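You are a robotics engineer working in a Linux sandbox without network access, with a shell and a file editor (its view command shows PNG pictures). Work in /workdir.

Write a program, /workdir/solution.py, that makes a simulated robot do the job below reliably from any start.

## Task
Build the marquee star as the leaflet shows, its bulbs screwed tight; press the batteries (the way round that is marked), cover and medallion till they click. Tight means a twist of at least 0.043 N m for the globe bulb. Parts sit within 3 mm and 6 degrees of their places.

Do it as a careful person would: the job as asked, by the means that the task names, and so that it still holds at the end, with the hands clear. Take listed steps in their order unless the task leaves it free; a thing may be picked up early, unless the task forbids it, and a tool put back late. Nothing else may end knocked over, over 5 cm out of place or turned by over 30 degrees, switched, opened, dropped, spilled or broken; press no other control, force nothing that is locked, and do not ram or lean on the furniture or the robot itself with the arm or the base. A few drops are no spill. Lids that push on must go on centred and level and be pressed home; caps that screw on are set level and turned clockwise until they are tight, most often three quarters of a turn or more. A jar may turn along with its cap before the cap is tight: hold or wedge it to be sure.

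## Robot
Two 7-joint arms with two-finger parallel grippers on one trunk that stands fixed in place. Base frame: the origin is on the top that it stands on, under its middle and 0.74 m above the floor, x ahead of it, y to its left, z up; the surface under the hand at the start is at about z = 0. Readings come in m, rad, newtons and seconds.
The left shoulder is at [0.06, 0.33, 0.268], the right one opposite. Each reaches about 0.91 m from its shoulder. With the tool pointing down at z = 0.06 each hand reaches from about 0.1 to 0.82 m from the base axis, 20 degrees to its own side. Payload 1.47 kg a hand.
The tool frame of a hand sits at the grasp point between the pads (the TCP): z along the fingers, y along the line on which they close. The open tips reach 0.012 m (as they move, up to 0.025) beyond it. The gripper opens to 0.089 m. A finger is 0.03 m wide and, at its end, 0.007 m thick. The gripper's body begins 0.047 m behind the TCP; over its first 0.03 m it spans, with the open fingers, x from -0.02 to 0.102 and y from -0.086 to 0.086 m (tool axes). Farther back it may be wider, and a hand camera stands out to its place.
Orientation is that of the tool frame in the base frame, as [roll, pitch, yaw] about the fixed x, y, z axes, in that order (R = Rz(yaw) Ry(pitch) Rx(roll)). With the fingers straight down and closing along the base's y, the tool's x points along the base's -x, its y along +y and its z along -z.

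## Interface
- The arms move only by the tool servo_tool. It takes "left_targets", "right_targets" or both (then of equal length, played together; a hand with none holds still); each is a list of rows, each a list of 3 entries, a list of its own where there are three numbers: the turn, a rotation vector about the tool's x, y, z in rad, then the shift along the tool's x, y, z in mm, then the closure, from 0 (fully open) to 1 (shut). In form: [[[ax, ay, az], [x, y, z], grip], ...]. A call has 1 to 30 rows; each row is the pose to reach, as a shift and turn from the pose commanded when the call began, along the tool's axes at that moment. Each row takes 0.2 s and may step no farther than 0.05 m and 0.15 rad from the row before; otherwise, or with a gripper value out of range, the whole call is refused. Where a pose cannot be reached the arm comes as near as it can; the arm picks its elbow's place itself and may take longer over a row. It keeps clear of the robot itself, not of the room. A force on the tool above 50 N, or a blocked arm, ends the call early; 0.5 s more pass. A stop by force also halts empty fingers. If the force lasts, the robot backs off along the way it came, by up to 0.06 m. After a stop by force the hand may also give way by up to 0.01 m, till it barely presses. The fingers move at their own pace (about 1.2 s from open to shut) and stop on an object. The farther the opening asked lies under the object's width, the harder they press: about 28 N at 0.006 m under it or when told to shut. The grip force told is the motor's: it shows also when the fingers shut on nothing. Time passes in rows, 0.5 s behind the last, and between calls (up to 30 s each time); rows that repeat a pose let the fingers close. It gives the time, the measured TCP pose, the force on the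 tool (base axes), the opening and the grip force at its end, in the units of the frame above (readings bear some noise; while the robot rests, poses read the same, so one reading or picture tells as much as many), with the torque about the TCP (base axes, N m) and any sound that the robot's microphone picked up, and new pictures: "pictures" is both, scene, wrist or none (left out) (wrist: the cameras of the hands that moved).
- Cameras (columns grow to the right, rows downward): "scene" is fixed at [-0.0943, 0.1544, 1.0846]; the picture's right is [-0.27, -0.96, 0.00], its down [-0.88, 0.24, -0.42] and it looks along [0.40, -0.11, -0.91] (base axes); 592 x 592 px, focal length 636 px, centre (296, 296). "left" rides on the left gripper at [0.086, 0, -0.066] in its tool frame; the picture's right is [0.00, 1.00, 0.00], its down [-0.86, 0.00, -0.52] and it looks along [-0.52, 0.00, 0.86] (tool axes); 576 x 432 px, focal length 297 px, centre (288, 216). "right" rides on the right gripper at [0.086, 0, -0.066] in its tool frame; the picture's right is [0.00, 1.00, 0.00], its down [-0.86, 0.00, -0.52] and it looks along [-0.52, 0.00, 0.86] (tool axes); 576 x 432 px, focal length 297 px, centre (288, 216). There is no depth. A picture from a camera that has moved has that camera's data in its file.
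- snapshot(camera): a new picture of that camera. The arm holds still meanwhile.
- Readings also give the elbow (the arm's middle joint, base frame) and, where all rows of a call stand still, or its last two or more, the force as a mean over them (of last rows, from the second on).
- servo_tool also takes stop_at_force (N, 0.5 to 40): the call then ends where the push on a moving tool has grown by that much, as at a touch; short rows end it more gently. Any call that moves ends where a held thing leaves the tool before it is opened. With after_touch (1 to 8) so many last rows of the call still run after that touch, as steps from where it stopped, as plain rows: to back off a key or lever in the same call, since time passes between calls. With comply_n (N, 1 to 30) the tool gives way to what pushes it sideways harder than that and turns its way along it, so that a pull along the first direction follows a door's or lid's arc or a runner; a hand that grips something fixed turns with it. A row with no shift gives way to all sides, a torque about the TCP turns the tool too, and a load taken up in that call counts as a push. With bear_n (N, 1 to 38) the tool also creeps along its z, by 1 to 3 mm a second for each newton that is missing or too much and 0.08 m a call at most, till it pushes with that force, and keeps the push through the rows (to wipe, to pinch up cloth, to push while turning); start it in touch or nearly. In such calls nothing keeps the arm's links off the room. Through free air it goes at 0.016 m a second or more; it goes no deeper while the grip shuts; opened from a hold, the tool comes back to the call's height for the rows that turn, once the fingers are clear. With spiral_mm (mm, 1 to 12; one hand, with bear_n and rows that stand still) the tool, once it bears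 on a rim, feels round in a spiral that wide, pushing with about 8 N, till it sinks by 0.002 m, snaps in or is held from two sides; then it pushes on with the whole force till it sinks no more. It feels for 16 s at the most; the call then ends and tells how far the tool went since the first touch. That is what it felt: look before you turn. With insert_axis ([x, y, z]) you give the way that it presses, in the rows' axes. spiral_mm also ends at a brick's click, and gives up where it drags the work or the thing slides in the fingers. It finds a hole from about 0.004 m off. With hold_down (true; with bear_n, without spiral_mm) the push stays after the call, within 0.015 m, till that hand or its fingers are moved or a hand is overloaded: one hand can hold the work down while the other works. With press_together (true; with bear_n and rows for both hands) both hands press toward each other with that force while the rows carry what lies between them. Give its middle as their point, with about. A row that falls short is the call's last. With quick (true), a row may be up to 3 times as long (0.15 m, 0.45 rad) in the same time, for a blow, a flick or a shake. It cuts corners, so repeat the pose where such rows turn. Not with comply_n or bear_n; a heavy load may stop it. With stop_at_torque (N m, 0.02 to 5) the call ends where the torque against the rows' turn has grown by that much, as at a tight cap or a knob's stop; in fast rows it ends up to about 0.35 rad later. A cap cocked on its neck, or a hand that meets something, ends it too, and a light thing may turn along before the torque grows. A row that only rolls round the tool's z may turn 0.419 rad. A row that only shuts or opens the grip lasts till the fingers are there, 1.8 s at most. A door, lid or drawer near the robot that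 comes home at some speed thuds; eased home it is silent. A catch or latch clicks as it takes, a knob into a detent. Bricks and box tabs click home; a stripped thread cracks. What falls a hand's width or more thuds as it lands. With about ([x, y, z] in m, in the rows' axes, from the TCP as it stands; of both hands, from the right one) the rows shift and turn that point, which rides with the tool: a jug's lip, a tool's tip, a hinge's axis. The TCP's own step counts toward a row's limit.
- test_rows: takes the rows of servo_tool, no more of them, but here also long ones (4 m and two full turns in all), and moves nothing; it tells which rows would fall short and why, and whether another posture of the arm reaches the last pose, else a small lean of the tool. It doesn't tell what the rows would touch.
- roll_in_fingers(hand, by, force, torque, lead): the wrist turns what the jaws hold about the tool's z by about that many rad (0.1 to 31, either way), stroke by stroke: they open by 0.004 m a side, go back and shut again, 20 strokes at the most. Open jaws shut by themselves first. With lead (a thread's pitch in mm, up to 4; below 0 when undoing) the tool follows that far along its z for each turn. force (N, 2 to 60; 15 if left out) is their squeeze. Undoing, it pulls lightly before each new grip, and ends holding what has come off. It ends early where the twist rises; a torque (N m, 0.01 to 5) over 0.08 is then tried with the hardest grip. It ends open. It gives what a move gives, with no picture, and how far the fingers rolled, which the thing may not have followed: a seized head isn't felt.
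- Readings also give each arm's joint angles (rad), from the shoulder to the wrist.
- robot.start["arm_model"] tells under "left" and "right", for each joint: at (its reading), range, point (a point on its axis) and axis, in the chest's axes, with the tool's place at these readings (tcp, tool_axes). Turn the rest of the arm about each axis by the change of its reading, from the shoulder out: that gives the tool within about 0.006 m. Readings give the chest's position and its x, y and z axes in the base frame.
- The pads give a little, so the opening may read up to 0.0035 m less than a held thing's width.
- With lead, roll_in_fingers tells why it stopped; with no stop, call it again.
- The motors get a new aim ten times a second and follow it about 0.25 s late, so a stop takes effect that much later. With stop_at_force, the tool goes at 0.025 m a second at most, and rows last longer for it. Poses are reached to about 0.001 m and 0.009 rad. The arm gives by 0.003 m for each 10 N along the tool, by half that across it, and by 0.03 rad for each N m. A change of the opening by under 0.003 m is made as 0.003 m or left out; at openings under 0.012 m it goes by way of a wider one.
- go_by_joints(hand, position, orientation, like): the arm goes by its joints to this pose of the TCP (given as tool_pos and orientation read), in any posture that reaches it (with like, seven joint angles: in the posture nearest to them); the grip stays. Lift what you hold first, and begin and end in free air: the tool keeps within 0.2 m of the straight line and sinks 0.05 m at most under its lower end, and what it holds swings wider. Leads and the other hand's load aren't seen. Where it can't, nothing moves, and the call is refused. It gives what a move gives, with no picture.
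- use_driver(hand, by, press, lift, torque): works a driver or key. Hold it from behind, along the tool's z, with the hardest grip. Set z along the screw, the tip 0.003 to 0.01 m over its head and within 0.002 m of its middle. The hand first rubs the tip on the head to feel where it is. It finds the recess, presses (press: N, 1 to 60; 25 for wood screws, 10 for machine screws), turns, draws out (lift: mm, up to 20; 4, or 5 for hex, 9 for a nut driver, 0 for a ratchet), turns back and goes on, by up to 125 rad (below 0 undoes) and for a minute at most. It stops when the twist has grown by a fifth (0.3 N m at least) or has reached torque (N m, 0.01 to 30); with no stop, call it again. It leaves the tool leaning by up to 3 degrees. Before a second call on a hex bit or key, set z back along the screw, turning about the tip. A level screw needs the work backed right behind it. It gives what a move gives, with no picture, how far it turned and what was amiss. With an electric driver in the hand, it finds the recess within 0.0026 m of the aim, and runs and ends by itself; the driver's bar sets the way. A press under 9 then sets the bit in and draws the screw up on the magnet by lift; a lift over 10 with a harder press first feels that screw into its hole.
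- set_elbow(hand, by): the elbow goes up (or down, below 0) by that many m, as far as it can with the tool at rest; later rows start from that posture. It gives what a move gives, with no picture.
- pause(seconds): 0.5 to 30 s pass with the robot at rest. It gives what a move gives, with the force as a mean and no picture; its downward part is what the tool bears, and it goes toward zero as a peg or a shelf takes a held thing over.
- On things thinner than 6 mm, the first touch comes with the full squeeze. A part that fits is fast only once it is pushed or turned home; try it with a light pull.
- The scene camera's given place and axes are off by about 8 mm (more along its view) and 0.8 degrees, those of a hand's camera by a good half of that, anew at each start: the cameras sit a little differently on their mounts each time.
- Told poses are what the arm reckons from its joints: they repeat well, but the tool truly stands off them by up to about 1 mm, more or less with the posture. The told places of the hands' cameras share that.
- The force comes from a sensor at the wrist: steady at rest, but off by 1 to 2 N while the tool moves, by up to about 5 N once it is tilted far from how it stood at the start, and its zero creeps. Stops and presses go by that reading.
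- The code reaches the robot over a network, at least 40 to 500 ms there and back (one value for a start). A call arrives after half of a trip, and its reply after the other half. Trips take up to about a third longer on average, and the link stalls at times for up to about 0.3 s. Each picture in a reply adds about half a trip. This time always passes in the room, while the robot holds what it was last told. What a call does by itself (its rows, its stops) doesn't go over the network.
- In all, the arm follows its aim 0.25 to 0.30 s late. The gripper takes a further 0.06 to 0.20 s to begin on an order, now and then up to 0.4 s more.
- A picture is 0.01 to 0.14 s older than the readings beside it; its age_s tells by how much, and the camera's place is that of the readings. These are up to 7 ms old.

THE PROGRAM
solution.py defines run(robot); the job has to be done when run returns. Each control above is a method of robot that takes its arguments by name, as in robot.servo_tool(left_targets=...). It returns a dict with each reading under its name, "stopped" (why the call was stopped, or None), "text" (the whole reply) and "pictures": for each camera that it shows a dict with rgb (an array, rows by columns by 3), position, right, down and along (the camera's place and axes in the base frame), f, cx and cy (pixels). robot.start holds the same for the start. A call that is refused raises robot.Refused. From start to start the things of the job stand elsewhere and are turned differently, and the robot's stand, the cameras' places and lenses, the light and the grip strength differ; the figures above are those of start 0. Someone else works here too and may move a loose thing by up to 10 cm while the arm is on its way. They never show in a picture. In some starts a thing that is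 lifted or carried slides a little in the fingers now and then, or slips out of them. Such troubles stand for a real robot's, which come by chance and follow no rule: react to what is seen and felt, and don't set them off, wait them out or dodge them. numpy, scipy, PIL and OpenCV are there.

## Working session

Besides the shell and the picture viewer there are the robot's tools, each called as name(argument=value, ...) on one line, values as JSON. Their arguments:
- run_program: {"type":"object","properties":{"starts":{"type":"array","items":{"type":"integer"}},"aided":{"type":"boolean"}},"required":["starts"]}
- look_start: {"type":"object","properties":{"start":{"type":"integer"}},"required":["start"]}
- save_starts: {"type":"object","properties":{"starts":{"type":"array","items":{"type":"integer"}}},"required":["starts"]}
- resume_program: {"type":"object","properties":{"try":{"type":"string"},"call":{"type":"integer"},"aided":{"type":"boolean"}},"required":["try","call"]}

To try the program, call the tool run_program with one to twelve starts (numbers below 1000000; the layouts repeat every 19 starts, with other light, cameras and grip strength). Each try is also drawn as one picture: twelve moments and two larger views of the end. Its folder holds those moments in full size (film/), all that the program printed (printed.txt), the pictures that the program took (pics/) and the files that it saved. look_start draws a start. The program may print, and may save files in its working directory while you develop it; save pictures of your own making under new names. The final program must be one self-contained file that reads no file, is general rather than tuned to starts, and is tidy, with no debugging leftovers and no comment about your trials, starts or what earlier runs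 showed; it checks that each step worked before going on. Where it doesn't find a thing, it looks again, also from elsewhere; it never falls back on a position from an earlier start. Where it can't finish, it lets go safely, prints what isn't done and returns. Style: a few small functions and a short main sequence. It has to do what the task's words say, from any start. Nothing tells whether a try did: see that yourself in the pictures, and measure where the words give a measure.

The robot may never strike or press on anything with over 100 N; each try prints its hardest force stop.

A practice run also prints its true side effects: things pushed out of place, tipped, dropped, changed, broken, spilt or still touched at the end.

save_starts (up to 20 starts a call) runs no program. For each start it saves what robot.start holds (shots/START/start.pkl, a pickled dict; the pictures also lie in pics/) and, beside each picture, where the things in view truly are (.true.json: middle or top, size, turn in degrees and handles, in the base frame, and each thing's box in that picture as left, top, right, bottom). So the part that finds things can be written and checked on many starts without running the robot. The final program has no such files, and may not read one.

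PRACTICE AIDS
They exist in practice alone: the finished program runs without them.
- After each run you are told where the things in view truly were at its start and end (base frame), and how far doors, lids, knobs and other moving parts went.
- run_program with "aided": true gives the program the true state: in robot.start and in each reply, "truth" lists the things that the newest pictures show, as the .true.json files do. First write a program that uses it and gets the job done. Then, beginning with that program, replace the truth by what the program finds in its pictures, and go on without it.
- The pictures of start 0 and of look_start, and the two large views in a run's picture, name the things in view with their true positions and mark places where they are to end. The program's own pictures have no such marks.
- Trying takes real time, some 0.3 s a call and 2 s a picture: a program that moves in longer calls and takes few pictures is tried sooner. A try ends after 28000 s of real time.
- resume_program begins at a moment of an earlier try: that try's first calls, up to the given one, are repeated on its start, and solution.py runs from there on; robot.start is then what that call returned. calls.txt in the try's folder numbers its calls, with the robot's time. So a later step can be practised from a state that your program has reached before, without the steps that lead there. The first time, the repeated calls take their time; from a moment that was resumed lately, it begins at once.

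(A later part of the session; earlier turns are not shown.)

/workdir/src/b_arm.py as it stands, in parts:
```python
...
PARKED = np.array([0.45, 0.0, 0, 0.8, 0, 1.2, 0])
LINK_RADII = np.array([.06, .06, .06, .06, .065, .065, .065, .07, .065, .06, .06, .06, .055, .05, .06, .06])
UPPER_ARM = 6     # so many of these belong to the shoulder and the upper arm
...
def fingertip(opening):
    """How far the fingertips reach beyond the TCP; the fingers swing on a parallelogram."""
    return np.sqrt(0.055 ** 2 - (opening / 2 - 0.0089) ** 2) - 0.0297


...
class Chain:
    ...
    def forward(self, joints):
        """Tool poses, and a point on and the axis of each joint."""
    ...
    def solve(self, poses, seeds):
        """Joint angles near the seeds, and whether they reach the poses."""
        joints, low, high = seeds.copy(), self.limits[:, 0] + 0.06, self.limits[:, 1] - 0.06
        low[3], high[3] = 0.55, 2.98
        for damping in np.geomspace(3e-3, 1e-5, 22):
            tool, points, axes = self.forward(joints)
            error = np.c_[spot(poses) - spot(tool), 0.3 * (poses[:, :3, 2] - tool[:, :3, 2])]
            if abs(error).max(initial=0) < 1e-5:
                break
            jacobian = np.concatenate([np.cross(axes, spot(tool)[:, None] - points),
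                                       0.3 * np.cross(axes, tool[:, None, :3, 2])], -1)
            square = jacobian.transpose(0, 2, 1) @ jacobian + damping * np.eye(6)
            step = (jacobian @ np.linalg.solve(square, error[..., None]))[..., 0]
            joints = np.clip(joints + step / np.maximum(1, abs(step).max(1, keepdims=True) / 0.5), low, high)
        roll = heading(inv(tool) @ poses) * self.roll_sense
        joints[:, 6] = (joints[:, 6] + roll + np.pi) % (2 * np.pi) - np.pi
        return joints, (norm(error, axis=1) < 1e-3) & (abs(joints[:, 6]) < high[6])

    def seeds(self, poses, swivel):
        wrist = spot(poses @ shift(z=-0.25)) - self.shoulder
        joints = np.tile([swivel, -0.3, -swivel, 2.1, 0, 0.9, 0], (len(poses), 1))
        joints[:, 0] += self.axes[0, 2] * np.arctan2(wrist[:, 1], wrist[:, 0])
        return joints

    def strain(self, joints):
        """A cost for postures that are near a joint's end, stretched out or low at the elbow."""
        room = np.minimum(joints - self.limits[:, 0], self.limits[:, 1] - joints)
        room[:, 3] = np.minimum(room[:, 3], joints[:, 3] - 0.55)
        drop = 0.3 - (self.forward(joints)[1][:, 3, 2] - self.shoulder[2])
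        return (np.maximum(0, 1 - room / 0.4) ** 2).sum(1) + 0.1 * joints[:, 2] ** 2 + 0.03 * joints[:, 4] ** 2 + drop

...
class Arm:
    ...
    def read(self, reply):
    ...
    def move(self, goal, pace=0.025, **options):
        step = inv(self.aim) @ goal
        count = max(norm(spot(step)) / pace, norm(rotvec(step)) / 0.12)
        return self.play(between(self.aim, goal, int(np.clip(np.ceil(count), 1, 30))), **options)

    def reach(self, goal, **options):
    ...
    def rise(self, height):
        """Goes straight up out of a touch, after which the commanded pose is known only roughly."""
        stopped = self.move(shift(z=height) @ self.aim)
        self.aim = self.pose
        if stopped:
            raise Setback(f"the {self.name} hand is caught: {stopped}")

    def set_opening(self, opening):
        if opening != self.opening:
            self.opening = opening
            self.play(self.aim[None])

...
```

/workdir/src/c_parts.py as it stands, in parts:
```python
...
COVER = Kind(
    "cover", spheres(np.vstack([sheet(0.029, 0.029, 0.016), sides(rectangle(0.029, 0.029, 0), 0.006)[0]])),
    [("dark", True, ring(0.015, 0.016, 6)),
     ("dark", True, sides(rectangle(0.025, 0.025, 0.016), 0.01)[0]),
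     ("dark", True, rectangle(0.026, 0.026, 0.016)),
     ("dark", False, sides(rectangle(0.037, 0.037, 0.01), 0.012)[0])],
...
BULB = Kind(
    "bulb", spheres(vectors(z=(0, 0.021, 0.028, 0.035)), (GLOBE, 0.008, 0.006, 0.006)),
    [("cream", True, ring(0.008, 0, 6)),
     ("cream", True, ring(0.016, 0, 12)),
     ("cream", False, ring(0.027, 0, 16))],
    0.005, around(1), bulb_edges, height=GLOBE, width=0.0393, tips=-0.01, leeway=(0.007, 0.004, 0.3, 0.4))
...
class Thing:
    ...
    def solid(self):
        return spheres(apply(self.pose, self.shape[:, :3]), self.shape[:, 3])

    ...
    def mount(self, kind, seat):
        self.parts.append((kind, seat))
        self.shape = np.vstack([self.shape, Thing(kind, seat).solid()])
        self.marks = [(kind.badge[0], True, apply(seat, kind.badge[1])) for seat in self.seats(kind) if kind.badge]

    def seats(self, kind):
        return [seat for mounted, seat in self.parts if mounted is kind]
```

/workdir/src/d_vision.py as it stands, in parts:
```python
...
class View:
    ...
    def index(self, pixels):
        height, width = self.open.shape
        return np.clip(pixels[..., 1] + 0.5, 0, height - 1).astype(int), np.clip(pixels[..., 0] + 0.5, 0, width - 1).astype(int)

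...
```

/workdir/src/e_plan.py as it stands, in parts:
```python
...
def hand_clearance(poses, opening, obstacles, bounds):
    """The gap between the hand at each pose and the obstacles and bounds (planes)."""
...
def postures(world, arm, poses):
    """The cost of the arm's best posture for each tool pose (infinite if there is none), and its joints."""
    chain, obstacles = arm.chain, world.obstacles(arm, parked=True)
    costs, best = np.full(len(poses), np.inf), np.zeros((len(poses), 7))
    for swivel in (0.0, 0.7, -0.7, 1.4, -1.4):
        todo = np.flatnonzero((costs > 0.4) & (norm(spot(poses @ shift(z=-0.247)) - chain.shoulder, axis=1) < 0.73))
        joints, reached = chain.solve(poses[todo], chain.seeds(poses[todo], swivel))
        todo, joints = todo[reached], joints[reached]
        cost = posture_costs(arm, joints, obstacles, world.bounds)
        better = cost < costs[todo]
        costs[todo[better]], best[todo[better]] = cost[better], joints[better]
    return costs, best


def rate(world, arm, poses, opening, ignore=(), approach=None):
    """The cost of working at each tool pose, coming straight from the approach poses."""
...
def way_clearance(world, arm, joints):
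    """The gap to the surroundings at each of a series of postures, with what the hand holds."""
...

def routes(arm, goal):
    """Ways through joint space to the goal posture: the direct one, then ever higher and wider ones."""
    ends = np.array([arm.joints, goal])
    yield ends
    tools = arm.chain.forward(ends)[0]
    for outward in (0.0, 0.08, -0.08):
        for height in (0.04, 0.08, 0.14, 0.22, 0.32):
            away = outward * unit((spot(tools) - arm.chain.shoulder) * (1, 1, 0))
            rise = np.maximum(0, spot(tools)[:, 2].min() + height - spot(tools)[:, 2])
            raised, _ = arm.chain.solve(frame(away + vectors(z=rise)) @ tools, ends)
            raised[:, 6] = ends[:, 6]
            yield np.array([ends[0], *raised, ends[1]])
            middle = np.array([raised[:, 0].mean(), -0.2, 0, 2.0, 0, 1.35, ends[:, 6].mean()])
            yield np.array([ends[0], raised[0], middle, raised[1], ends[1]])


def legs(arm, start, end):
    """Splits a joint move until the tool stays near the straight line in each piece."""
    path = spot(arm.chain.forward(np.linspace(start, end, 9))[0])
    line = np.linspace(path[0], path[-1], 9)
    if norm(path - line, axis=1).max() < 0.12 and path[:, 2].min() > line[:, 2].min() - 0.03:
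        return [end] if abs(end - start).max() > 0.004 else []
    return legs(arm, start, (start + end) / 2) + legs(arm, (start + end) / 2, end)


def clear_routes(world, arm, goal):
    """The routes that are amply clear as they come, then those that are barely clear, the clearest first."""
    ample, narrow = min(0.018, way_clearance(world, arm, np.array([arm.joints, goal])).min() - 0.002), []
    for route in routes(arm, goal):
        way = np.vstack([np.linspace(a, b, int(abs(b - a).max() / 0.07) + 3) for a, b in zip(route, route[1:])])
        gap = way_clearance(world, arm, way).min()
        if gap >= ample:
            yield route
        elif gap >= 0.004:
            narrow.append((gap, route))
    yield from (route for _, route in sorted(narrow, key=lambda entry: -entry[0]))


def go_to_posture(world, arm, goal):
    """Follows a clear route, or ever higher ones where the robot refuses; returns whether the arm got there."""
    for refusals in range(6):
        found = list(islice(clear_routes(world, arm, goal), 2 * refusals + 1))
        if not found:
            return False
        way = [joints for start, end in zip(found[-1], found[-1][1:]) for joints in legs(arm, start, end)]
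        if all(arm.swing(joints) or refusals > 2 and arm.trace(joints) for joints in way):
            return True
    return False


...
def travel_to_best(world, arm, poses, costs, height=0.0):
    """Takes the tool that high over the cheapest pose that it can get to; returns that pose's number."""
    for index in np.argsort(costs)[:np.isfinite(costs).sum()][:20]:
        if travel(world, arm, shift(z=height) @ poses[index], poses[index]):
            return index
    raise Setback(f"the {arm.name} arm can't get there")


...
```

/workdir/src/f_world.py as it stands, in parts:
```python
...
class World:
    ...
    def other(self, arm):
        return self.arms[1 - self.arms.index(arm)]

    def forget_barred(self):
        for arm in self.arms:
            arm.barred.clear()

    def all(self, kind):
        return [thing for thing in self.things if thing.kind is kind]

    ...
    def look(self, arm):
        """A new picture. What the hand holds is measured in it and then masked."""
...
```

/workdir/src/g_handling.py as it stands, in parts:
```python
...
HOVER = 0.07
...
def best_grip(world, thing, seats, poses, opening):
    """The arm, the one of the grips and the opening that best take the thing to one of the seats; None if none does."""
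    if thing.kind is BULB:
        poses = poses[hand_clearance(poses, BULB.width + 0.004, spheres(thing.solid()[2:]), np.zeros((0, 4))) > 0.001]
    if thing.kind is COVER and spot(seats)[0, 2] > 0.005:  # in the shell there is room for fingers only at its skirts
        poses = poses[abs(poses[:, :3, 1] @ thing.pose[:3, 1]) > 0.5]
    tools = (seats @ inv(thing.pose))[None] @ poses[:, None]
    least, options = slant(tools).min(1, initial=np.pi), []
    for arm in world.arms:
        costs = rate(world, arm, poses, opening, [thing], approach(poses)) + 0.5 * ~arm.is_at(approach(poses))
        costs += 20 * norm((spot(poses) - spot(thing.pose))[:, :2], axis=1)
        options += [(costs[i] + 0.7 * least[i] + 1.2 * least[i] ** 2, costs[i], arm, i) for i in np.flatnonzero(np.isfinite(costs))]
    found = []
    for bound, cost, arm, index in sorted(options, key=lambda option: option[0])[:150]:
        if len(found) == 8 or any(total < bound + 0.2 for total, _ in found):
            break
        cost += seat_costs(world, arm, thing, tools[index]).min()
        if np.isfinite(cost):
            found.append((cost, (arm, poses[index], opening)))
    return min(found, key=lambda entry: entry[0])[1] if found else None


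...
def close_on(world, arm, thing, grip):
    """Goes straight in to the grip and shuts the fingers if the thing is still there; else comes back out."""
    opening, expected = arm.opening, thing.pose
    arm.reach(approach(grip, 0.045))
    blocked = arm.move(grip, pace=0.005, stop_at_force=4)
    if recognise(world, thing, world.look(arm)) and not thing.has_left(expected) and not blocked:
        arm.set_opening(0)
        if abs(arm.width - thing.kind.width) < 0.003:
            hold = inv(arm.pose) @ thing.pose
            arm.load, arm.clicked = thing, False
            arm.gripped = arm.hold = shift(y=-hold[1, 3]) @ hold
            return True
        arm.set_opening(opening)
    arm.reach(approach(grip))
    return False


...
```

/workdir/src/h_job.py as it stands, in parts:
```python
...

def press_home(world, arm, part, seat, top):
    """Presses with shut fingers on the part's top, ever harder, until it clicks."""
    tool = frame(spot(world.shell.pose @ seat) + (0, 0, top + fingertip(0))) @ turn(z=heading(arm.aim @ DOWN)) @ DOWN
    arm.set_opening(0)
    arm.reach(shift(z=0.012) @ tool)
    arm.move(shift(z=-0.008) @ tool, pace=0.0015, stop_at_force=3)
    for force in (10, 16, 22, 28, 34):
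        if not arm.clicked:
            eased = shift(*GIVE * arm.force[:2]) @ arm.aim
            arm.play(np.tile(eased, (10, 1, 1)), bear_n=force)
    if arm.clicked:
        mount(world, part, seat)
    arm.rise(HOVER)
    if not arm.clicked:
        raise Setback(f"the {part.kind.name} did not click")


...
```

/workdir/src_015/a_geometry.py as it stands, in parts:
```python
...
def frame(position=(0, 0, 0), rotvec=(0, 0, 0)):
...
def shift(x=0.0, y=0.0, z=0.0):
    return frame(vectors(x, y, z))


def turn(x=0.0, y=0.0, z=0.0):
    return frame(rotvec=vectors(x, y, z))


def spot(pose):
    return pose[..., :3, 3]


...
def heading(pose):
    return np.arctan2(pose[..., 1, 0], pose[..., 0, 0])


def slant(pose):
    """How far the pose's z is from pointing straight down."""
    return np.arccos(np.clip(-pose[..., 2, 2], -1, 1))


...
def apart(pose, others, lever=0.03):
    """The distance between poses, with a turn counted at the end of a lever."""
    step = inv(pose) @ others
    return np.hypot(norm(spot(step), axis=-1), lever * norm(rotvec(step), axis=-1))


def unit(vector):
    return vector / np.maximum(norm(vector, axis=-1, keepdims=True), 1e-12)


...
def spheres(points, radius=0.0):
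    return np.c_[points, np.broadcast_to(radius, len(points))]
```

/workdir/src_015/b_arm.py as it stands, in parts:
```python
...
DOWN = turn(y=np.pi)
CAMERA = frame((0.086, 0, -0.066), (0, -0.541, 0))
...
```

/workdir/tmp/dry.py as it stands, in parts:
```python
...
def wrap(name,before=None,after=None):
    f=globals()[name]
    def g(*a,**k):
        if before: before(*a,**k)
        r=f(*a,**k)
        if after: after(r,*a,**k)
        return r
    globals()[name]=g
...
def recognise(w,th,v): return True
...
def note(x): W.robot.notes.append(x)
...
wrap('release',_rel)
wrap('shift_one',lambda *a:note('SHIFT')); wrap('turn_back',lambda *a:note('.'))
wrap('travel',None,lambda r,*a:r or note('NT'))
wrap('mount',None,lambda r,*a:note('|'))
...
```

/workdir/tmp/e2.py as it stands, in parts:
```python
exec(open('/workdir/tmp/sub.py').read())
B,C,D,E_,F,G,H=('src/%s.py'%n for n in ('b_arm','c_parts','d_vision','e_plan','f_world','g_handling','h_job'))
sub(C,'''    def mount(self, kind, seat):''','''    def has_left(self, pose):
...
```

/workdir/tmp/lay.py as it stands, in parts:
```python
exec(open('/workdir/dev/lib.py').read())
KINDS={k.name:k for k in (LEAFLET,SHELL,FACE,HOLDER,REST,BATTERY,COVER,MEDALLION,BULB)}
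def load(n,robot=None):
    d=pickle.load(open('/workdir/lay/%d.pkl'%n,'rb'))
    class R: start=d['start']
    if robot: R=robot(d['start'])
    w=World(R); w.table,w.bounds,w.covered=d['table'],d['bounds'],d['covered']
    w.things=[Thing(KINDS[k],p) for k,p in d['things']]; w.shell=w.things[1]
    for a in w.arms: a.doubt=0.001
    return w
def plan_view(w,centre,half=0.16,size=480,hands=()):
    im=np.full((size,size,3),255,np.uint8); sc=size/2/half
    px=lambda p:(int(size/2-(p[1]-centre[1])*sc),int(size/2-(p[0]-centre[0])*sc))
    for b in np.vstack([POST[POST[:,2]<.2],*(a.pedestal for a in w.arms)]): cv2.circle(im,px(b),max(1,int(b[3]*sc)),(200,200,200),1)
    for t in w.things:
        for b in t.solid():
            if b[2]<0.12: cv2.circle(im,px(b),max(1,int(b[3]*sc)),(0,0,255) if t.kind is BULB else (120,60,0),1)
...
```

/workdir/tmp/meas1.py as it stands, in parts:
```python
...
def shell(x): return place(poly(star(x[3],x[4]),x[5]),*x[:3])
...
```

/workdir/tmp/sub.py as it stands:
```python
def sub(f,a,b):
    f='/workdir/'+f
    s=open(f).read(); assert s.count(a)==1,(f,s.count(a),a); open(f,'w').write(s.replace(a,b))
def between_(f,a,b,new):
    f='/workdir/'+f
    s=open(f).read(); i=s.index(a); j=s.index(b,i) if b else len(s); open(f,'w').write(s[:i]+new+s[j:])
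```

```bash
cd /workdir && cat > tmp/e3.py <<'E'
exec(open('/workdir/tmp/sub.py').read())
B,C,D,E_,F,G,H=('src/%s.py'%n for n in ('b_arm','c_parts','d_vision','e_plan','f_world','g_handling','h_job'))
sub(B,'''    def seeds(self, poses, swivel):
        wrist = spot(poses @ shift(z=-0.25)) - self.shoulder
        joints = np.tile([swivel, -0.3, -swivel, 2.1, 0, 0.9, 0], (len(poses), 1))
''','''    def seeds(self, poses, swivel, flip):
        """First guesses, with the elbow swung aside and the wrist flipped by those angles."""
        wrist = spot(poses @ shift(z=-0.25)) - self.shoulder
        joints = np.tile([swivel, -0.3, -swivel, 2.1, flip, 0.9 * np.cos(flip), 0], (len(poses), 1))
''')
sub(E_,'''    for swivel in (0.0, 0.7, -0.7, 1.4, -1.4):
        todo = np.flatnonzero((costs > 0.4) &''','''    for swivel, flip in ((0, 0), (0.7, 0), (-0.7, 0), (1.4, 0), (-1.4, 0), (0.7, 2.5), (-0.7, -2.5)):
        todo = np.flatnonzero((costs > 0.4 + 0.2 * abs(flip)) &''')
sub(E_,'''chain.seeds(poses[todo], swivel))''','''chain.seeds(poses[todo], swivel, flip))''')
sub(G,'''        poses = poses[hand_clearance(poses, BULB.width + 0.004, spheres(thing.solid()[2:]), np.zeros((0, 4))) > 0.001]
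    if thing.kind is COVER and spot(seats)[0, 2] > 0.005:  # in the shell there is room for fingers only at its skirts
        poses = poses[abs(poses[:, :3, 1] @ thing.pose[:3, 1]) > 0.5]
''','''        poses = poses[hand_clearance(poses, BULB.width + 0.004, spheres(thing.solid()[2:]), np.zeros((0, 4))) > 0.001]
    if thing.kind is BULB and slant(seats[0]) < 0.45:      # to find a hole, the camera has to see the stem
        poses = poses[unit(spot(poses @ CAMERA) - spot(thing.pose)) @ thing.pose[:3, 2] > -0.75]
    if thing.kind is COVER and spot(seats)[0, 2] > 0.005:  # in the shell there is room for fingers only at its skirts
        poses = poses[abs(poses[:, :3, 1] @ thing.pose[:3, 1]) > 0.5]
''')
E
python tmp/e3.py; cat > tmp/t19.py <<'E'
exec(open('/workdir/tmp/lay.py').read())
np.set_printoptions(precision=2)
w=load(1); a=w.arms[1]; w.things=[]
for r in (0.14,0.16,0.18,0.2,0.22,0.24,0.26,0.3):
  for z in (0.082,0.152):
    P=(shift(*(a.chain.shoulder[:2]+r*np.array([.77,.64])),z)@turn(z=0.7)@DOWN)[None]
    c,q=postures(w,a,P); print(r,z,c,q[0])
E
export OMP_NUM_THREADS=1 OPENBLAS_NUM_THREADS=1; python tmp/t19.py;  (timeout 500 python tmp/dry.py 0 4 12 13 2 > tmp/a.txt 2>&1 &  timeout 500 python tmp/dry.py 1 8 9 11 15 > tmp/b.txt 2>&1; wait); cat tmp/a.txt tmp/b.txt | sed 's/\(IK? \)\+/IK? /g'
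```

```text
0.14 0.082 [1.51] [-0.13 -0.44  0.59  2.88 -2.75 -0.68 -0.6 ]
0.14 0.152 [1.01] [-0.09 -0.65  0.48  2.78 -2.8  -0.98 -0.59]
0.16 0.082 [0.41] [ 1.53 -0.36 -0.65  2.81  2.79 -0.65  0.5 ]
0.16 0.152 [0.43] [ 1.49 -0.56 -0.53  2.72  2.8  -0.95  0.53]
0.18 0.082 [0.53] [ 1.55 -0.27 -0.71  2.74  2.85 -0.63  0.4 ]
0.18 0.152 [0.46] [ 1.51 -0.48 -0.59  2.66  2.82 -0.92  0.47]
0.2 0.082 [0.78] [ 1.56 -0.18 -0.77  2.66  2.93 -0.62  0.27]
0.2 0.152 [0.47] [ 0.14 -1.14  0.55  2.97  0.52  1.28  2.68]
0.22 0.082 [inf] [0. 0. 0. 0. 0. 0. 0.]
0.22 0.152 [0.33] [ 1.28 -1.03 -0.59  2.92 -0.54  1.21 -2.69]
0.24 0.082 [inf] [0. 0. 0. 0. 0. 0. 0.]
0.24 0.152 [0.33] [ 1.18 -0.86 -0.5   2.88 -0.42  1.09 -2.8 ]
0.26 0.082 [0.3] [ 1.36 -0.61 -0.79  2.92 -0.62  0.77 -2.7 ]
0.26 0.152 [0.27] [ 1.21 -0.76 -0.52  2.83 -0.41  1.04 -2.81]
0.3 0.082 [0.38] [ 0.12 -0.36  0.64  2.82  0.35  0.65  2.88]
0.3 0.152 [0.31] [ 1.26 -0.57 -0.57  2.72 -0.37  0.95 -2.85]
0 OK 51s 525 BAr0 >0 | BAl0 >0 | COl0 >0 | FAl0 >0 | BUl37 >31 BUr0 .6 | BUr37 >33 BUr0 .6 | BUr37 >35 BUr0 .6 | BUl46 >23 BUr0 .6 | SHIFT BUr29* >24 BUr29 >48 BUr0 .6 | MEr0 >0 | 
4 OK 107s 561 BAr0 >0 | BAr0 >0 | COl14 >14 IK? | IK? FAl14 >14 | BUr14 >50 BUl0 .6 | BUr29 >42 BUl0 .6 | BUl39* >37 BUr0 .6 | BUr37 >32 BUl0 .13 | BUr63 >14 BUr0 .6 | NT NT NT NT NT NT NT MEl29 >29 IK? | 
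12 OK 75s 542 BAl29* >29 | BAl0 >0 | COr0 >0 | FAl0 >0 | BUl46 >25 BUr0 .7 | BUl37 >34 BUr0 .7 | BUl46 >36 BUr0 .7 | BUr46 >33 BUr0 .7 | BUr37 >34 BUr0 .7 | MEl14 >14 | 
13 OK 93s 538 BAr0 >0 | BAr0 >0 | COr0 >0 | FAl14 >14 | BUr37 >33 BUr0 .7 | BUr46 >26 BUr0 .7 | BUr37 >32 BUr0 .7 | BUl55* >46 BUl0 .7 | NT NT NT NT BUl29 >45 BUr0 .7 | MEr0 >0 | 
2 OK 129s 550 BAr0 >0 | BAr0 >0 | COr0 >0 | FAl0 >0 | BUr46* >49 BUr0 .6 | BUr37 >31 BUr0 .6 | NT BUl37 >37 BUr0 .6 | BUr63 >28 BUr0 .6 | SHIFT BUl14 >18 BUr46 >31 BUr0 .6 | MEl0 >0 | 
1 OK 81s 504 BAl14 >14 | BAl14 >14 | COr14 >14 | FAr0 >0 | BUr0 .6 | BUr14* >57 BUr0 .6 | BUr46 >25 BUr0 .7 | BUr37 >31 BUr0 .7 | BUr29 >39 BUr0 .7 | MEr0 >0 | 
8 OK 68s 506 BAl0 >0 | BAl0 >0 | COl14 >14 | FAl0 >0 | BUr56* >27 BUr0 .6 | BUl46 >35 BUr0 .6 | BUl29 >40 BUr0 .6 | BUr37 >26 BUr0 .6 | BUr37 >32 BUr0 .6 | MEr14 >14 | 
9 OK 84s 557 BAl0 >0 | BAl0 >0 | COr0 >0 | FAl0 >0 | BUr0 .7 | BUl63 >27 BUr0 .7 | BUr40* >36 BUr0 .7 | BUl29 >43 BUr0 .7 | SHIFT BUr63 >18 BUl46 >31 BUr0 .7 | MEr0 >0 | 
11 OK 88s 541 BAl29* >29 IK? | IK? BAr0 >0 | NT NT COl0 >0 | FAl0 >0 | BUl37 >30 BUl0 .7 | BUl29 >40 BUl0 .7 | BUr46 >25 BUr0 .7 | BUl29 NT >40 BUl0 .7 | BUr54 IK? >42 BUr0 .7 | MEl0 >0 | 
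15 OK 51s 528 BAl29 >29 IK? | BAr0 >0 | COl14 >14 IK? | FAl14 >14 | BUl29 >42 BUl0 .6 | BUl37 >43 BUl0 .6 | BUr37 >31 BUr0 .6 | BUl37 >30 BUl0 .4 IK? .1 IK? .1 | SHIFT BUr46 >21 BUl46 >31 BUl0 .6 | MEl14 >14 IK? | 
```

```bash
cd /workdir && cat > tmp/e4.py <<'E'
exec(open('/workdir/tmp/sub.py').read())
B,C,D,E_,F,G,H=('src/%s.py'%n for n in ('b_arm','c_parts','d_vision','e_plan','f_world','g_handling','h_job'))
sub(B,'low[3], high[3] = 0.55, 2.98','low[3], high[3] = 0.55, 3.07')
between_(H,'''def press_home(''','''    for force in''','''def press_home(world, arm, part, seat, top):
    """Presses with shut fingers on the part's top, ever harder, until it clicks."""
    yaw = heading(arm.aim @ DOWN) - heading(world.shell.pose)
    pokes = frame(spot(seat) + (0, 0, top + fingertip(0))) @ turn(z=(yaw, yaw + np.pi)) @ DOWN
    tools = world.shell.pose @ pokes
    costs = {hand: rate(world, hand, tools, 0, [part], shift(z=0.06) @ tools) + 0.5 * apart(hand.aim, tools, 0.3).clip(0, 1)
             for hand in world.arms}
    arm = min(costs, key=lambda hand: costs[hand].min())
    arm.set_opening(0)
    poke = pokes[travel_to_best(world, arm, tools, costs[arm], 0.06)]
    recognise(world, world.shell, world.look(arm))
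    arm.reach(shift(z=0.012) @ world.shell.pose @ poke)
    arm.move(shift(z=-0.008) @ world.shell.pose @ poke, pace=0.0015, stop_at_force=3)
''')
sub(H,'''        if not arm.clicked:
            eased''','''        if not world.clicked():
            eased''')
sub(H,'''    if arm.clicked:
        mount(world, part, seat)
    arm.rise(HOVER)
    if not arm.clicked:''','''    if world.clicked():
        mount(world, part, seat)
    arm.rise(HOVER)
    if not world.clicked():''')
sub(F,'''    def forget_barred(self):''','''    def clicked(self):
        return any(arm.clicked for arm in self.arms)

    def forget_barred(self):''')
sub(G,'''            arm.load, arm.clicked = thing, False
''','''            arm.load, arm.clicked, world.other(arm).clicked = thing, False, False
''')
E
python tmp/e4.py; python - <<'E'
s=open('/workdir/tmp/dry.py').read()
s=s.replace("wrap('travel',None,lambda r,*a:r or note('NT'))","""def _nt(r,w,arm,pose,working):
    if r: return
    c,q=postures(w,arm,working[None]); q2,ok=arm.chain.solve(pose[None],q)
    x=''
    if np.isfinite(c[0]) and ok[0]:
        best=max((way_clearance(w,arm,np.vstack([np.linspace(a,b,20) for a,b in zip(rt,rt[1:])])).min(),k) for k,rt in enumerate(routes(arm,q2[0])))
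        x='%s->%s ends %s best %.1f'%(arm.joints,q2[0],way_clearance(w,arm,np.array([arm.joints,q2[0]]))*1000,best[0]*1000)
    note('NT(%s %s %s)'%(arm.name[0],(spot(pose)*1000).round(),x) if VERB else 'NT')
VERB='-v' in sys.argv
if VERB: sys.argv.remove('-v')
wrap('travel',None,_nt)""")
open('/workdir/tmp/dry.py','w').write(s)
E
export OMP_NUM_THREADS=1 OPENBLAS_NUM_THREADS=1;  (timeout 500 python tmp/dry.py -v 4 13 2 > tmp/a.txt 2>&1 &  timeout 500 python tmp/dry.py -v 1 11 15 > tmp/b.txt 2>&1; wait); cat tmp/a.txt tmp/b.txt | sed 's/\(IK? \)\+/IK? /g'
```

```text
4 FAIL the right arm can't get there [('medallion', [18.0, -186.0, 0.0, 0.0, 0.0, 0.0])] 438s 561 BAr0 >0 | BAr0 >0 | COl14 >14 | FAl0 >0 | BUr14 >50 BUl0 .6 | BUr29 >42 BUl0 .6 | BUl39* >37 BUr0 .6 | BUr37 >32 BUl0 .13 | BUr63 >14 BUl0 .6 | MEr0 NT(r [197.1 148.1 144.] [ 1.1  -0.5  0.6  2.8 -2.7 -0.8  2.3]->[ 1.3  0.2 -0.1   2.1  0.1   0.9 -2.6] ends [21.1 30.1 ] best -3.8) NT(r [197.1 148.1 144.] [ 1.1  -0.5  0.6  2.8 -2.7 -0.8  2.3]->[ 1.3  0.2 -0.1   2.1  0.1   0.9 -2.3] ends [21.1 30.1 ] best -3.8) NT(r [197.1 148.1 144.] [ 1.1  -0.5  0.6  2.8 -2.7 -0.8  2.3]->[ 1.3  0.2 -0.1   2.1  0.1   0.9 -2.1 ] ends [21.1 30.1 ] best -3.6) NT(r [197.1 148.1 144.] [ 1.1  -0.5  0.6  2.8 -2.7 -0.8  2.3]->[ 1.3  0.2 -0.1   2.1  0.1   0.9 -1.7] ends [21.1 30.1 ] best -3.3) NT(r [197.1 148.1 144.] [ 1.1  -0.5  0.6  2.8 -2.7 -0.8  2.3]->[ 1.3  0.2 -0.1   2.1  0.1   0.9  2.4] ends [21.1 30.1 ] best -3.9) NT(r [197.1 148.1 144.] [ 1.1  -0.5  0.6  2.8 -2.7 -0.8  2.3]->[ 1.3  0.2 -0.1   2.1  0.1   0.9 -1.4] ends [21.1 22.6] best -3.6) NT(r [197.1 148.1 144.] [ 1.1  -0.5  0.6  2.8 -2.7 -0.8  2.3]->[ 1.3  0.2 -0.1   2.1  0.1   0.9  2.1] ends [21.1 30.1 ] best -4.0) NT(r [197.1 148.1 144.] [ 1.1  -0.5  0.6  2.8 -2.7 -0.8  2.3]->[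 1.3  0.2 -0.1   2.1  0.1   0.9 -1.1] ends [21.1 24.2] best -3.8) NT(r [197.1 148.1 144.] [ 1.1  -0.5  0.6  2.8 -2.7 -0.8  2.3]->[ 1.3  0.2 -0.1   2.1  0.1   0.9  1.8] ends [21.1 30.1 ] best -3.6) NT(r [197.1 148.1 144.] [ 1.1  -0.5  0.6  2.8 -2.7 -0.8  2.3]->[ 1.3  0.2 -0.1   2.1  0.1   0.9 -0.7] ends [21.1 26.3] best -4.0) NT(r [197.1 148.1 144.] [ 1.1  -0.5  0.6  2.8 -2.7 -0.8  2.3]->[ 1.3  0.2 -0.1   2.1  0.1   0.9  1.5] ends [21.1 30.1 ] best -3.3) NT(r [197.1 148.1 144.] [ 1.1  -0.5  0.6  2.8 -2.7 -0.8  2.3]->[ 1.3  0.2 -0.1   2.1  0.1   0.9 -0.4] ends [21.1 30.1 ] best -4.1) NT(r [197.1 148.1 144.] [ 1.1  -0.5  0.6  2.8 -2.7 -0.8  2.3]->[ 1.3  0.2 -0.1   2.1  0.1   0.9  1.1] ends [21.1 30.1 ] best -3.6) NT(r [197.1 148.1 144.] [ 1.1  -0.5  0.6  2.8 -2.7 -0.8  2.3]->[ 1.3  0.2 -0.1   2.1  0.1   0.9 -0.1] ends [21.1 30.1 ] best -3.9) NT(r [197.1 148.1 144.] [ 1.1  -0.5  0.6  2.8 -2.7 -0.8  2.3]->[ 1.3  0.2 -0.1   2.1  0.1   0.9  0.8] ends [21.1 30.1 ] best -3.5) NT(r [197.1 148.1 144.] [ 1.1  -0.5  0.6  2.8 -2.7 -0.8  2.3]->[ 1.3  0.2 -0.1   2.1  0.1   0.9  0.2] ends [21.1 30.1 ] best -3.6) NT(r [197.1 148.1 144.] [ 1.1  -0.5  0.6  2.8 -2.7 -0.8  2.3]->[ 1.3  0.2 -0.1   2.1  0.1   0.9  0.5] ends [21.1 30.1 ] best -3.3) NT(r [197.1 148.1 144.] [ 1.1  -0.5  0.6  2.8 -2.7 -0.8  2.3]->[ 1.3  0.2 -0.1   2.1  0.1   0.9  2.7] ends [21.1 30.1 ] best -3.3) NT(r [197.1 148.1 144.] [ 1.1  -0.5  0.6  2.8 -2.7 -0.8  2.3]->[ 0.5  0.3  0.8  2.1 -0.2  0.9 -2.8] ends [21.1 30.1 ] best 0.9) NT(r [197.1 148.1 144.] [ 1.1  -0.5  0.6  2.8 -2.7 -0.8  2.3]->[ 2.1  0.3 -0.8  2.1  0.2  0.9  2.9] ends [21.1 30.1 ] best 0.6) 
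1 OK 85s 508 BAl14 >14 | BAl14 >14 | COr14 >14 | FAr0 >0 | BUr0 .6 | BUr14* >57 BUr0 .6 | BUr46 >25 BUr0 .7 | BUr37 >31 BUr0 .7 | BUr29 >38 BUr0 .7 | MEr0 >0 | 
11 OK 91s 541 BAl29* >29 | BAr0 >0 | NT(l [  51.1 -124.1   80.] [0.5 0.1  0.1  0.8 0.1  1.2 0.9]->[ 0.9  0.2  0.7  2.3 -0.3  0.7 -0.3] ends [30.1  14.8] best 3.1) NT(l [  51.1 -124.1   80.] [0.5 0.1  0.1  0.8 0.1  1.2 0.9]->[ 0.9  0.2  0.7  2.3 -0.3  0.7  0.2] ends [30.1  17.3] best 2.7) COl0 >0 | FAl0 >0 | BUl37 >30 BUl0 .7 | BUl29 >40 BUl0 .7 | BUr46 >25 BUr0 .7 | BUl29 NT(l [291.1   5.1 128.] [ 2.6 -0.1 -0.4  2.8  2.4 -0.8 -0.6]->[ 1.1  0.1  0.2  2.4 -0.8  1.1 -0.8] ends [29.1 30.1 ] best 1.3) >40 BUl0 .7 | BUr54 >42 BUr0 .7 | MEl0 >0 | 
15 OK 80s 534 BAl29 >29 | BAr0 >0 | COl40 >40 | FAl0 >0 | BUl29 >42 BUl0 .6 | BUl37 >43 BUl0 .6 | BUr37 >31 BUr0 .6 | BUl37 >30 BUl0 .6 | SHIFT BUr46 >21 BUl46 >31 BUl0 .6 | MEl14 >14 | 
```

```bash
cd /workdir && cat > tmp/e5.py <<'E'
exec(open('/workdir/tmp/sub.py').read())
B,C,D,E_,F,G,H=('src/%s.py'%n for n in ('b_arm','c_parts','d_vision','e_plan','f_world','g_handling','h_job'))
between_(E_,'''def routes(arm, goal):''','''def legs(''','''def is_clear(world, arm, route, least):
    """Whether the moves by the joints through these postures keep the least gap."""
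    way = np.vstack([np.linspace(a, b, int(abs(b - a).max() / 0.07) + 3) for a, b in zip(route, route[1:])])
    return all(way_clearance(world, arm, part).min() >= least for part in (way[2::6], way))


def plain_routes(arm, ends):
    """Ways through joint space between two postures: the direct one, then ever higher ones."""
    yield ends
    tools = arm.chain.forward(ends)[0]
    for height in (0.04, 0.08, 0.14, 0.22, 0.32):
        raised, _ = arm.chain.solve(shift(z=np.maximum(0, spot(tools)[:, 2].min() + height - spot(tools)[:, 2])) @ tools, ends)
        raised[:, 6] = ends[:, 6]
        yield [ends[0], *raised, ends[1]]
        yield [ends[0], raised[0], [raised[:, 0].mean(), *IN_FRONT[1:6], ends[:, 6].mean()], raised[1], ends[1]]


def detours(world, arm, ends, least):
    """Clear ways through random postures that lie between each end and the open space in front."""
    random, stops = np.random.default_rng(0), ([ends[0]], [ends[1]])
    for side in (0, 1) * 80:
        stop = ends[side] + (IN_FRONT - ends[side]) * random.uniform(-0.2, 1.2, 7).clip(0, 1) + random.normal(0, 0.15, 7)
        stop = stop.clip(*(arm.chain.limits + (0.1, -0.1)).T)
        if is_clear(world, arm, [ends[side], stop], least):
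            stops[side].append(stop)
            for other in stops[1 - side][:1] + stops[1 - side][1:][-3:]:
                if is_clear(world, arm, [stop, other], least):
                    yield np.array([ends[0], *[stop, other][::1 - 2 * side], ends[1]])


def clear_routes(world, arm, goal):
    """Ways to the goal posture: first those with ample room, then narrow ones."""
    ends = np.array([arm.joints, goal])
    for least in np.minimum((0.018, 0.005), max(0, way_clearance(world, arm, ends).min() - 0.002)):
        yield from (np.array(route) for route in plain_routes(arm, ends) if is_clear(world, arm, np.array(route), least))
        yield from detours(world, arm, ends, least)


''')
between_(E_,'''def clear_routes(world, arm, goal):
    """The routes that''','''def go_to_posture''','')
sub(B,'''LINK_RADII =''','''IN_FRONT = np.array([0.3, -0.2, 0, 2.0, 0, 1.35, 0])
LINK_RADII =''')
sub(B,'0.03 * joints[:, 4] ** 2','0.06 * joints[:, 4] ** 2')
sub(E_,'costs > 0.4 + 0.2 * abs(flip)','costs > 0.4 + 0.3 * abs(flip)')
E
python tmp/e5.py; python - <<'E'
s=open('/workdir/tmp/dry.py').read()
i=s.index("        best=max(("); j=s.index("\n",i)
s=s[:i]+"        best=[0]"+s[j:]
s=s.replace("wrap('shift_one',","_dt=detours\ndef detours(*a):\n    note('DT'); yield from _dt(*a)\nwrap('shift_one',")
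open('/workdir/tmp/dry.py','w').write(s)
E
export OMP_NUM_THREADS=1 OPENBLAS_NUM_THREADS=1;  (timeout 570 python tmp/dry.py -v 4 13 2 0 3 5 6 7 > tmp/a.txt 2>&1 &  timeout 570 python tmp/dry.py -v 1 11 15 8 9 10 12 14 > tmp/b.txt 2>&1; wait); cat tmp/a.txt tmp/b.txt | sed -e 's/\(IK? \)\+/IK? /g' | cut -c1-600
```

```text
4 OK 94s 571 BAr0 >0 | BAr0 >0 | DT COl14 >14 | FAl0 >0 | BUr14 >50 BUl0 .6 | BUr29 >42 DT BUl0 .6 | BUl39* >37 BUr0 .6 | BUr37 >32 DT BUl0 .13 | BUr63 >14 BUl0 .6 | DT DT MEr0 DT DT >0 | 
13 OK 80s 542 BAr0 >0 | BAr0 >0 | COr0 >0 | DT FAl14 >14 | BUr37 >33 BUr0 .7 | BUr46 >26 BUr0 .7 | BUr37 >32 BUr0 .7 | BUl55* >46 BUr0 .7 | DT DT NT(l [ 39.1 181.1 106.] [ 0.5  0.1   0.1   0.8  0.1   1.2 -0.9]->[ 1.2 -0.5  1.1  2.8  0.1   1.3  2.5] ends [30.1  14.7] best 0.0) DT DT NT(l [ 25.1 173.1 103.] [ 0.5  0.1   0.1   0.8  0.1   1.2 -0.9]->[ 2.9  0.1 -0.6  2.6 -0.3  1.5  2.9] ends [30.1  13.4] best 0.0) BUl29 >41 BUl0 .7 | MEr0 >0 | 
2 OK 163s 544 BAr0 >0 | BAr0 >0 | DT DT COr0 >0 | FAl0 >0 | BUl14* DT >57 BUr0 .6 | BUl37 >31 BUl0 .6 | BUl37 DT >37 BUr0 .6 | BUr63 >28 BUr0 .6 | SHIFT DT BUl14 >18 BUr46 >31 BUr0 .6 | DT MEl0 >0 | 
0 OK 70s 529 BAr0 >0 | BAl0 >0 | COl0 >0 | FAl0 >0 | BUl37 >31 DT BUr0 .6 | BUr37 >33 BUr0 .6 | BUr37 >35 BUr0 .6 | DT BUl46 >23 BUr0 .6 | SHIFT BUr29* >24 BUr29 >48 BUr0 .6 | MEr0 >0 | 
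3 FAIL can't get the right arm out of the way [('battery', [269.0, 30.0, 11.0, 0.0, 0.0, -9.0]), ('battery', [277.0, 78.0, 11.0, 0.0, 0.0, 177.0])] 10s 3 DT DT 
5 OK 58s 510 BAr0 >0 | BAr0 >0 | DT DT COl29 >29 | FAl0 >0 | BUl37 >33 BUl0 .6 | BUr37 >31 BUr0 .6 | BUl37 >34 BUl0 .6 | BUl29 >42 BUl0 .6 | BUr54 >29 BUr0 .6 | MEr40 >40 | 
1 OK 80s 509 BAl14 >14 | BAl14 >14 | DT COr14 >14 | FAr0 >0 | BUr0 .6 | BUr14* >57 BUr0 .6 | BUr46 >25 BUr0 .7 | BUr37 >31 BUr0 .7 | BUr29 >39 BUr0 .7 | MEr0 >0 | 
11 OK 88s 536 BAl31* >31 | BAr0 >0 | DT COl0 DT >0 | FAl0 >0 | BUl37 >32 BUl0 .7 | BUl29 >40 BUl0 .7 | BUr46 >25 BUr0 .7 | DT DT NT(l [ 87.1 123.1 105.] [ 0.5  0.1   0.1   0.8  0.1   1.2 -2.1 ]->[ 2.6 -0.1 -0.4  2.8  2.4 -0.8 -0.6] ends [30.1  24.7] best 0.0) DT DT NT(l [ 73.1 128.1 104.] [ 0.5  0.1   0.1   0.8  0.1   1.2 -2.1 ]->[ 2.9  0.2 -0.3  2.8  2.4 -0.9 -0.2] ends [30.1 28.] best 0.0) DT BUl63 DT >6 BUl0 .7 | BUr54 >42 BUr0 .7 | DT MEl0 >0 | 
15 OK 76s 534 BAl29 >29 | BAr0 >0 | DT DT COl40 DT >40 | DT FAl0 >0 | BUl29 >42 BUl0 .6 | BUl37 >43 BUl0 .6 | BUr37 >31 BUr0 .6 | DT BUl37 >30 BUl0 .6 | SHIFT BUr46 >21 BUl46 >31 BUl0 .6 | MEl14 >14 | 
8 OK 62s 503 BAl0 >0 | BAl0 >0 | DT COl14 >14 | FAl0 >0 | BUr56* >27 BUr0 .6 | BUl46 >35 BUr0 .6 | BUl29 >40 BUr0 .6 | BUr37 >26 BUr0 .6 | BUr37 >32 BUr0 .6 | DT MEr14 >14 | 
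9 OK 87s 551 BAl0 >0 | BAl0 >0 | COr0 >0 | FAl0 >0 | DT BUr0 .7 | BUl63 >27 DT BUr0 .7 | BUr40* >36 BUr0 .7 | DT BUl29 >43 DT BUr0 .7 | SHIFT BUr63 >18 DT BUl46 >31 BUr0 .7 | MEr0 >0 | 
10 OK 136s 553 BAr14 >14 | DT BAl0 >0 | COl0 >0 | FAl0 >0 | BUl37 >34 BUr0 .7 | BUr63 >29 BUr0 .7 | BUl37 DT >32 DT BUr0 .7 | BUr29 >32 BUr0 .7 | DT SHIFT BUl0 >0 BUr37 >40 BUr0 .7 | MEl0 >0 | 
```

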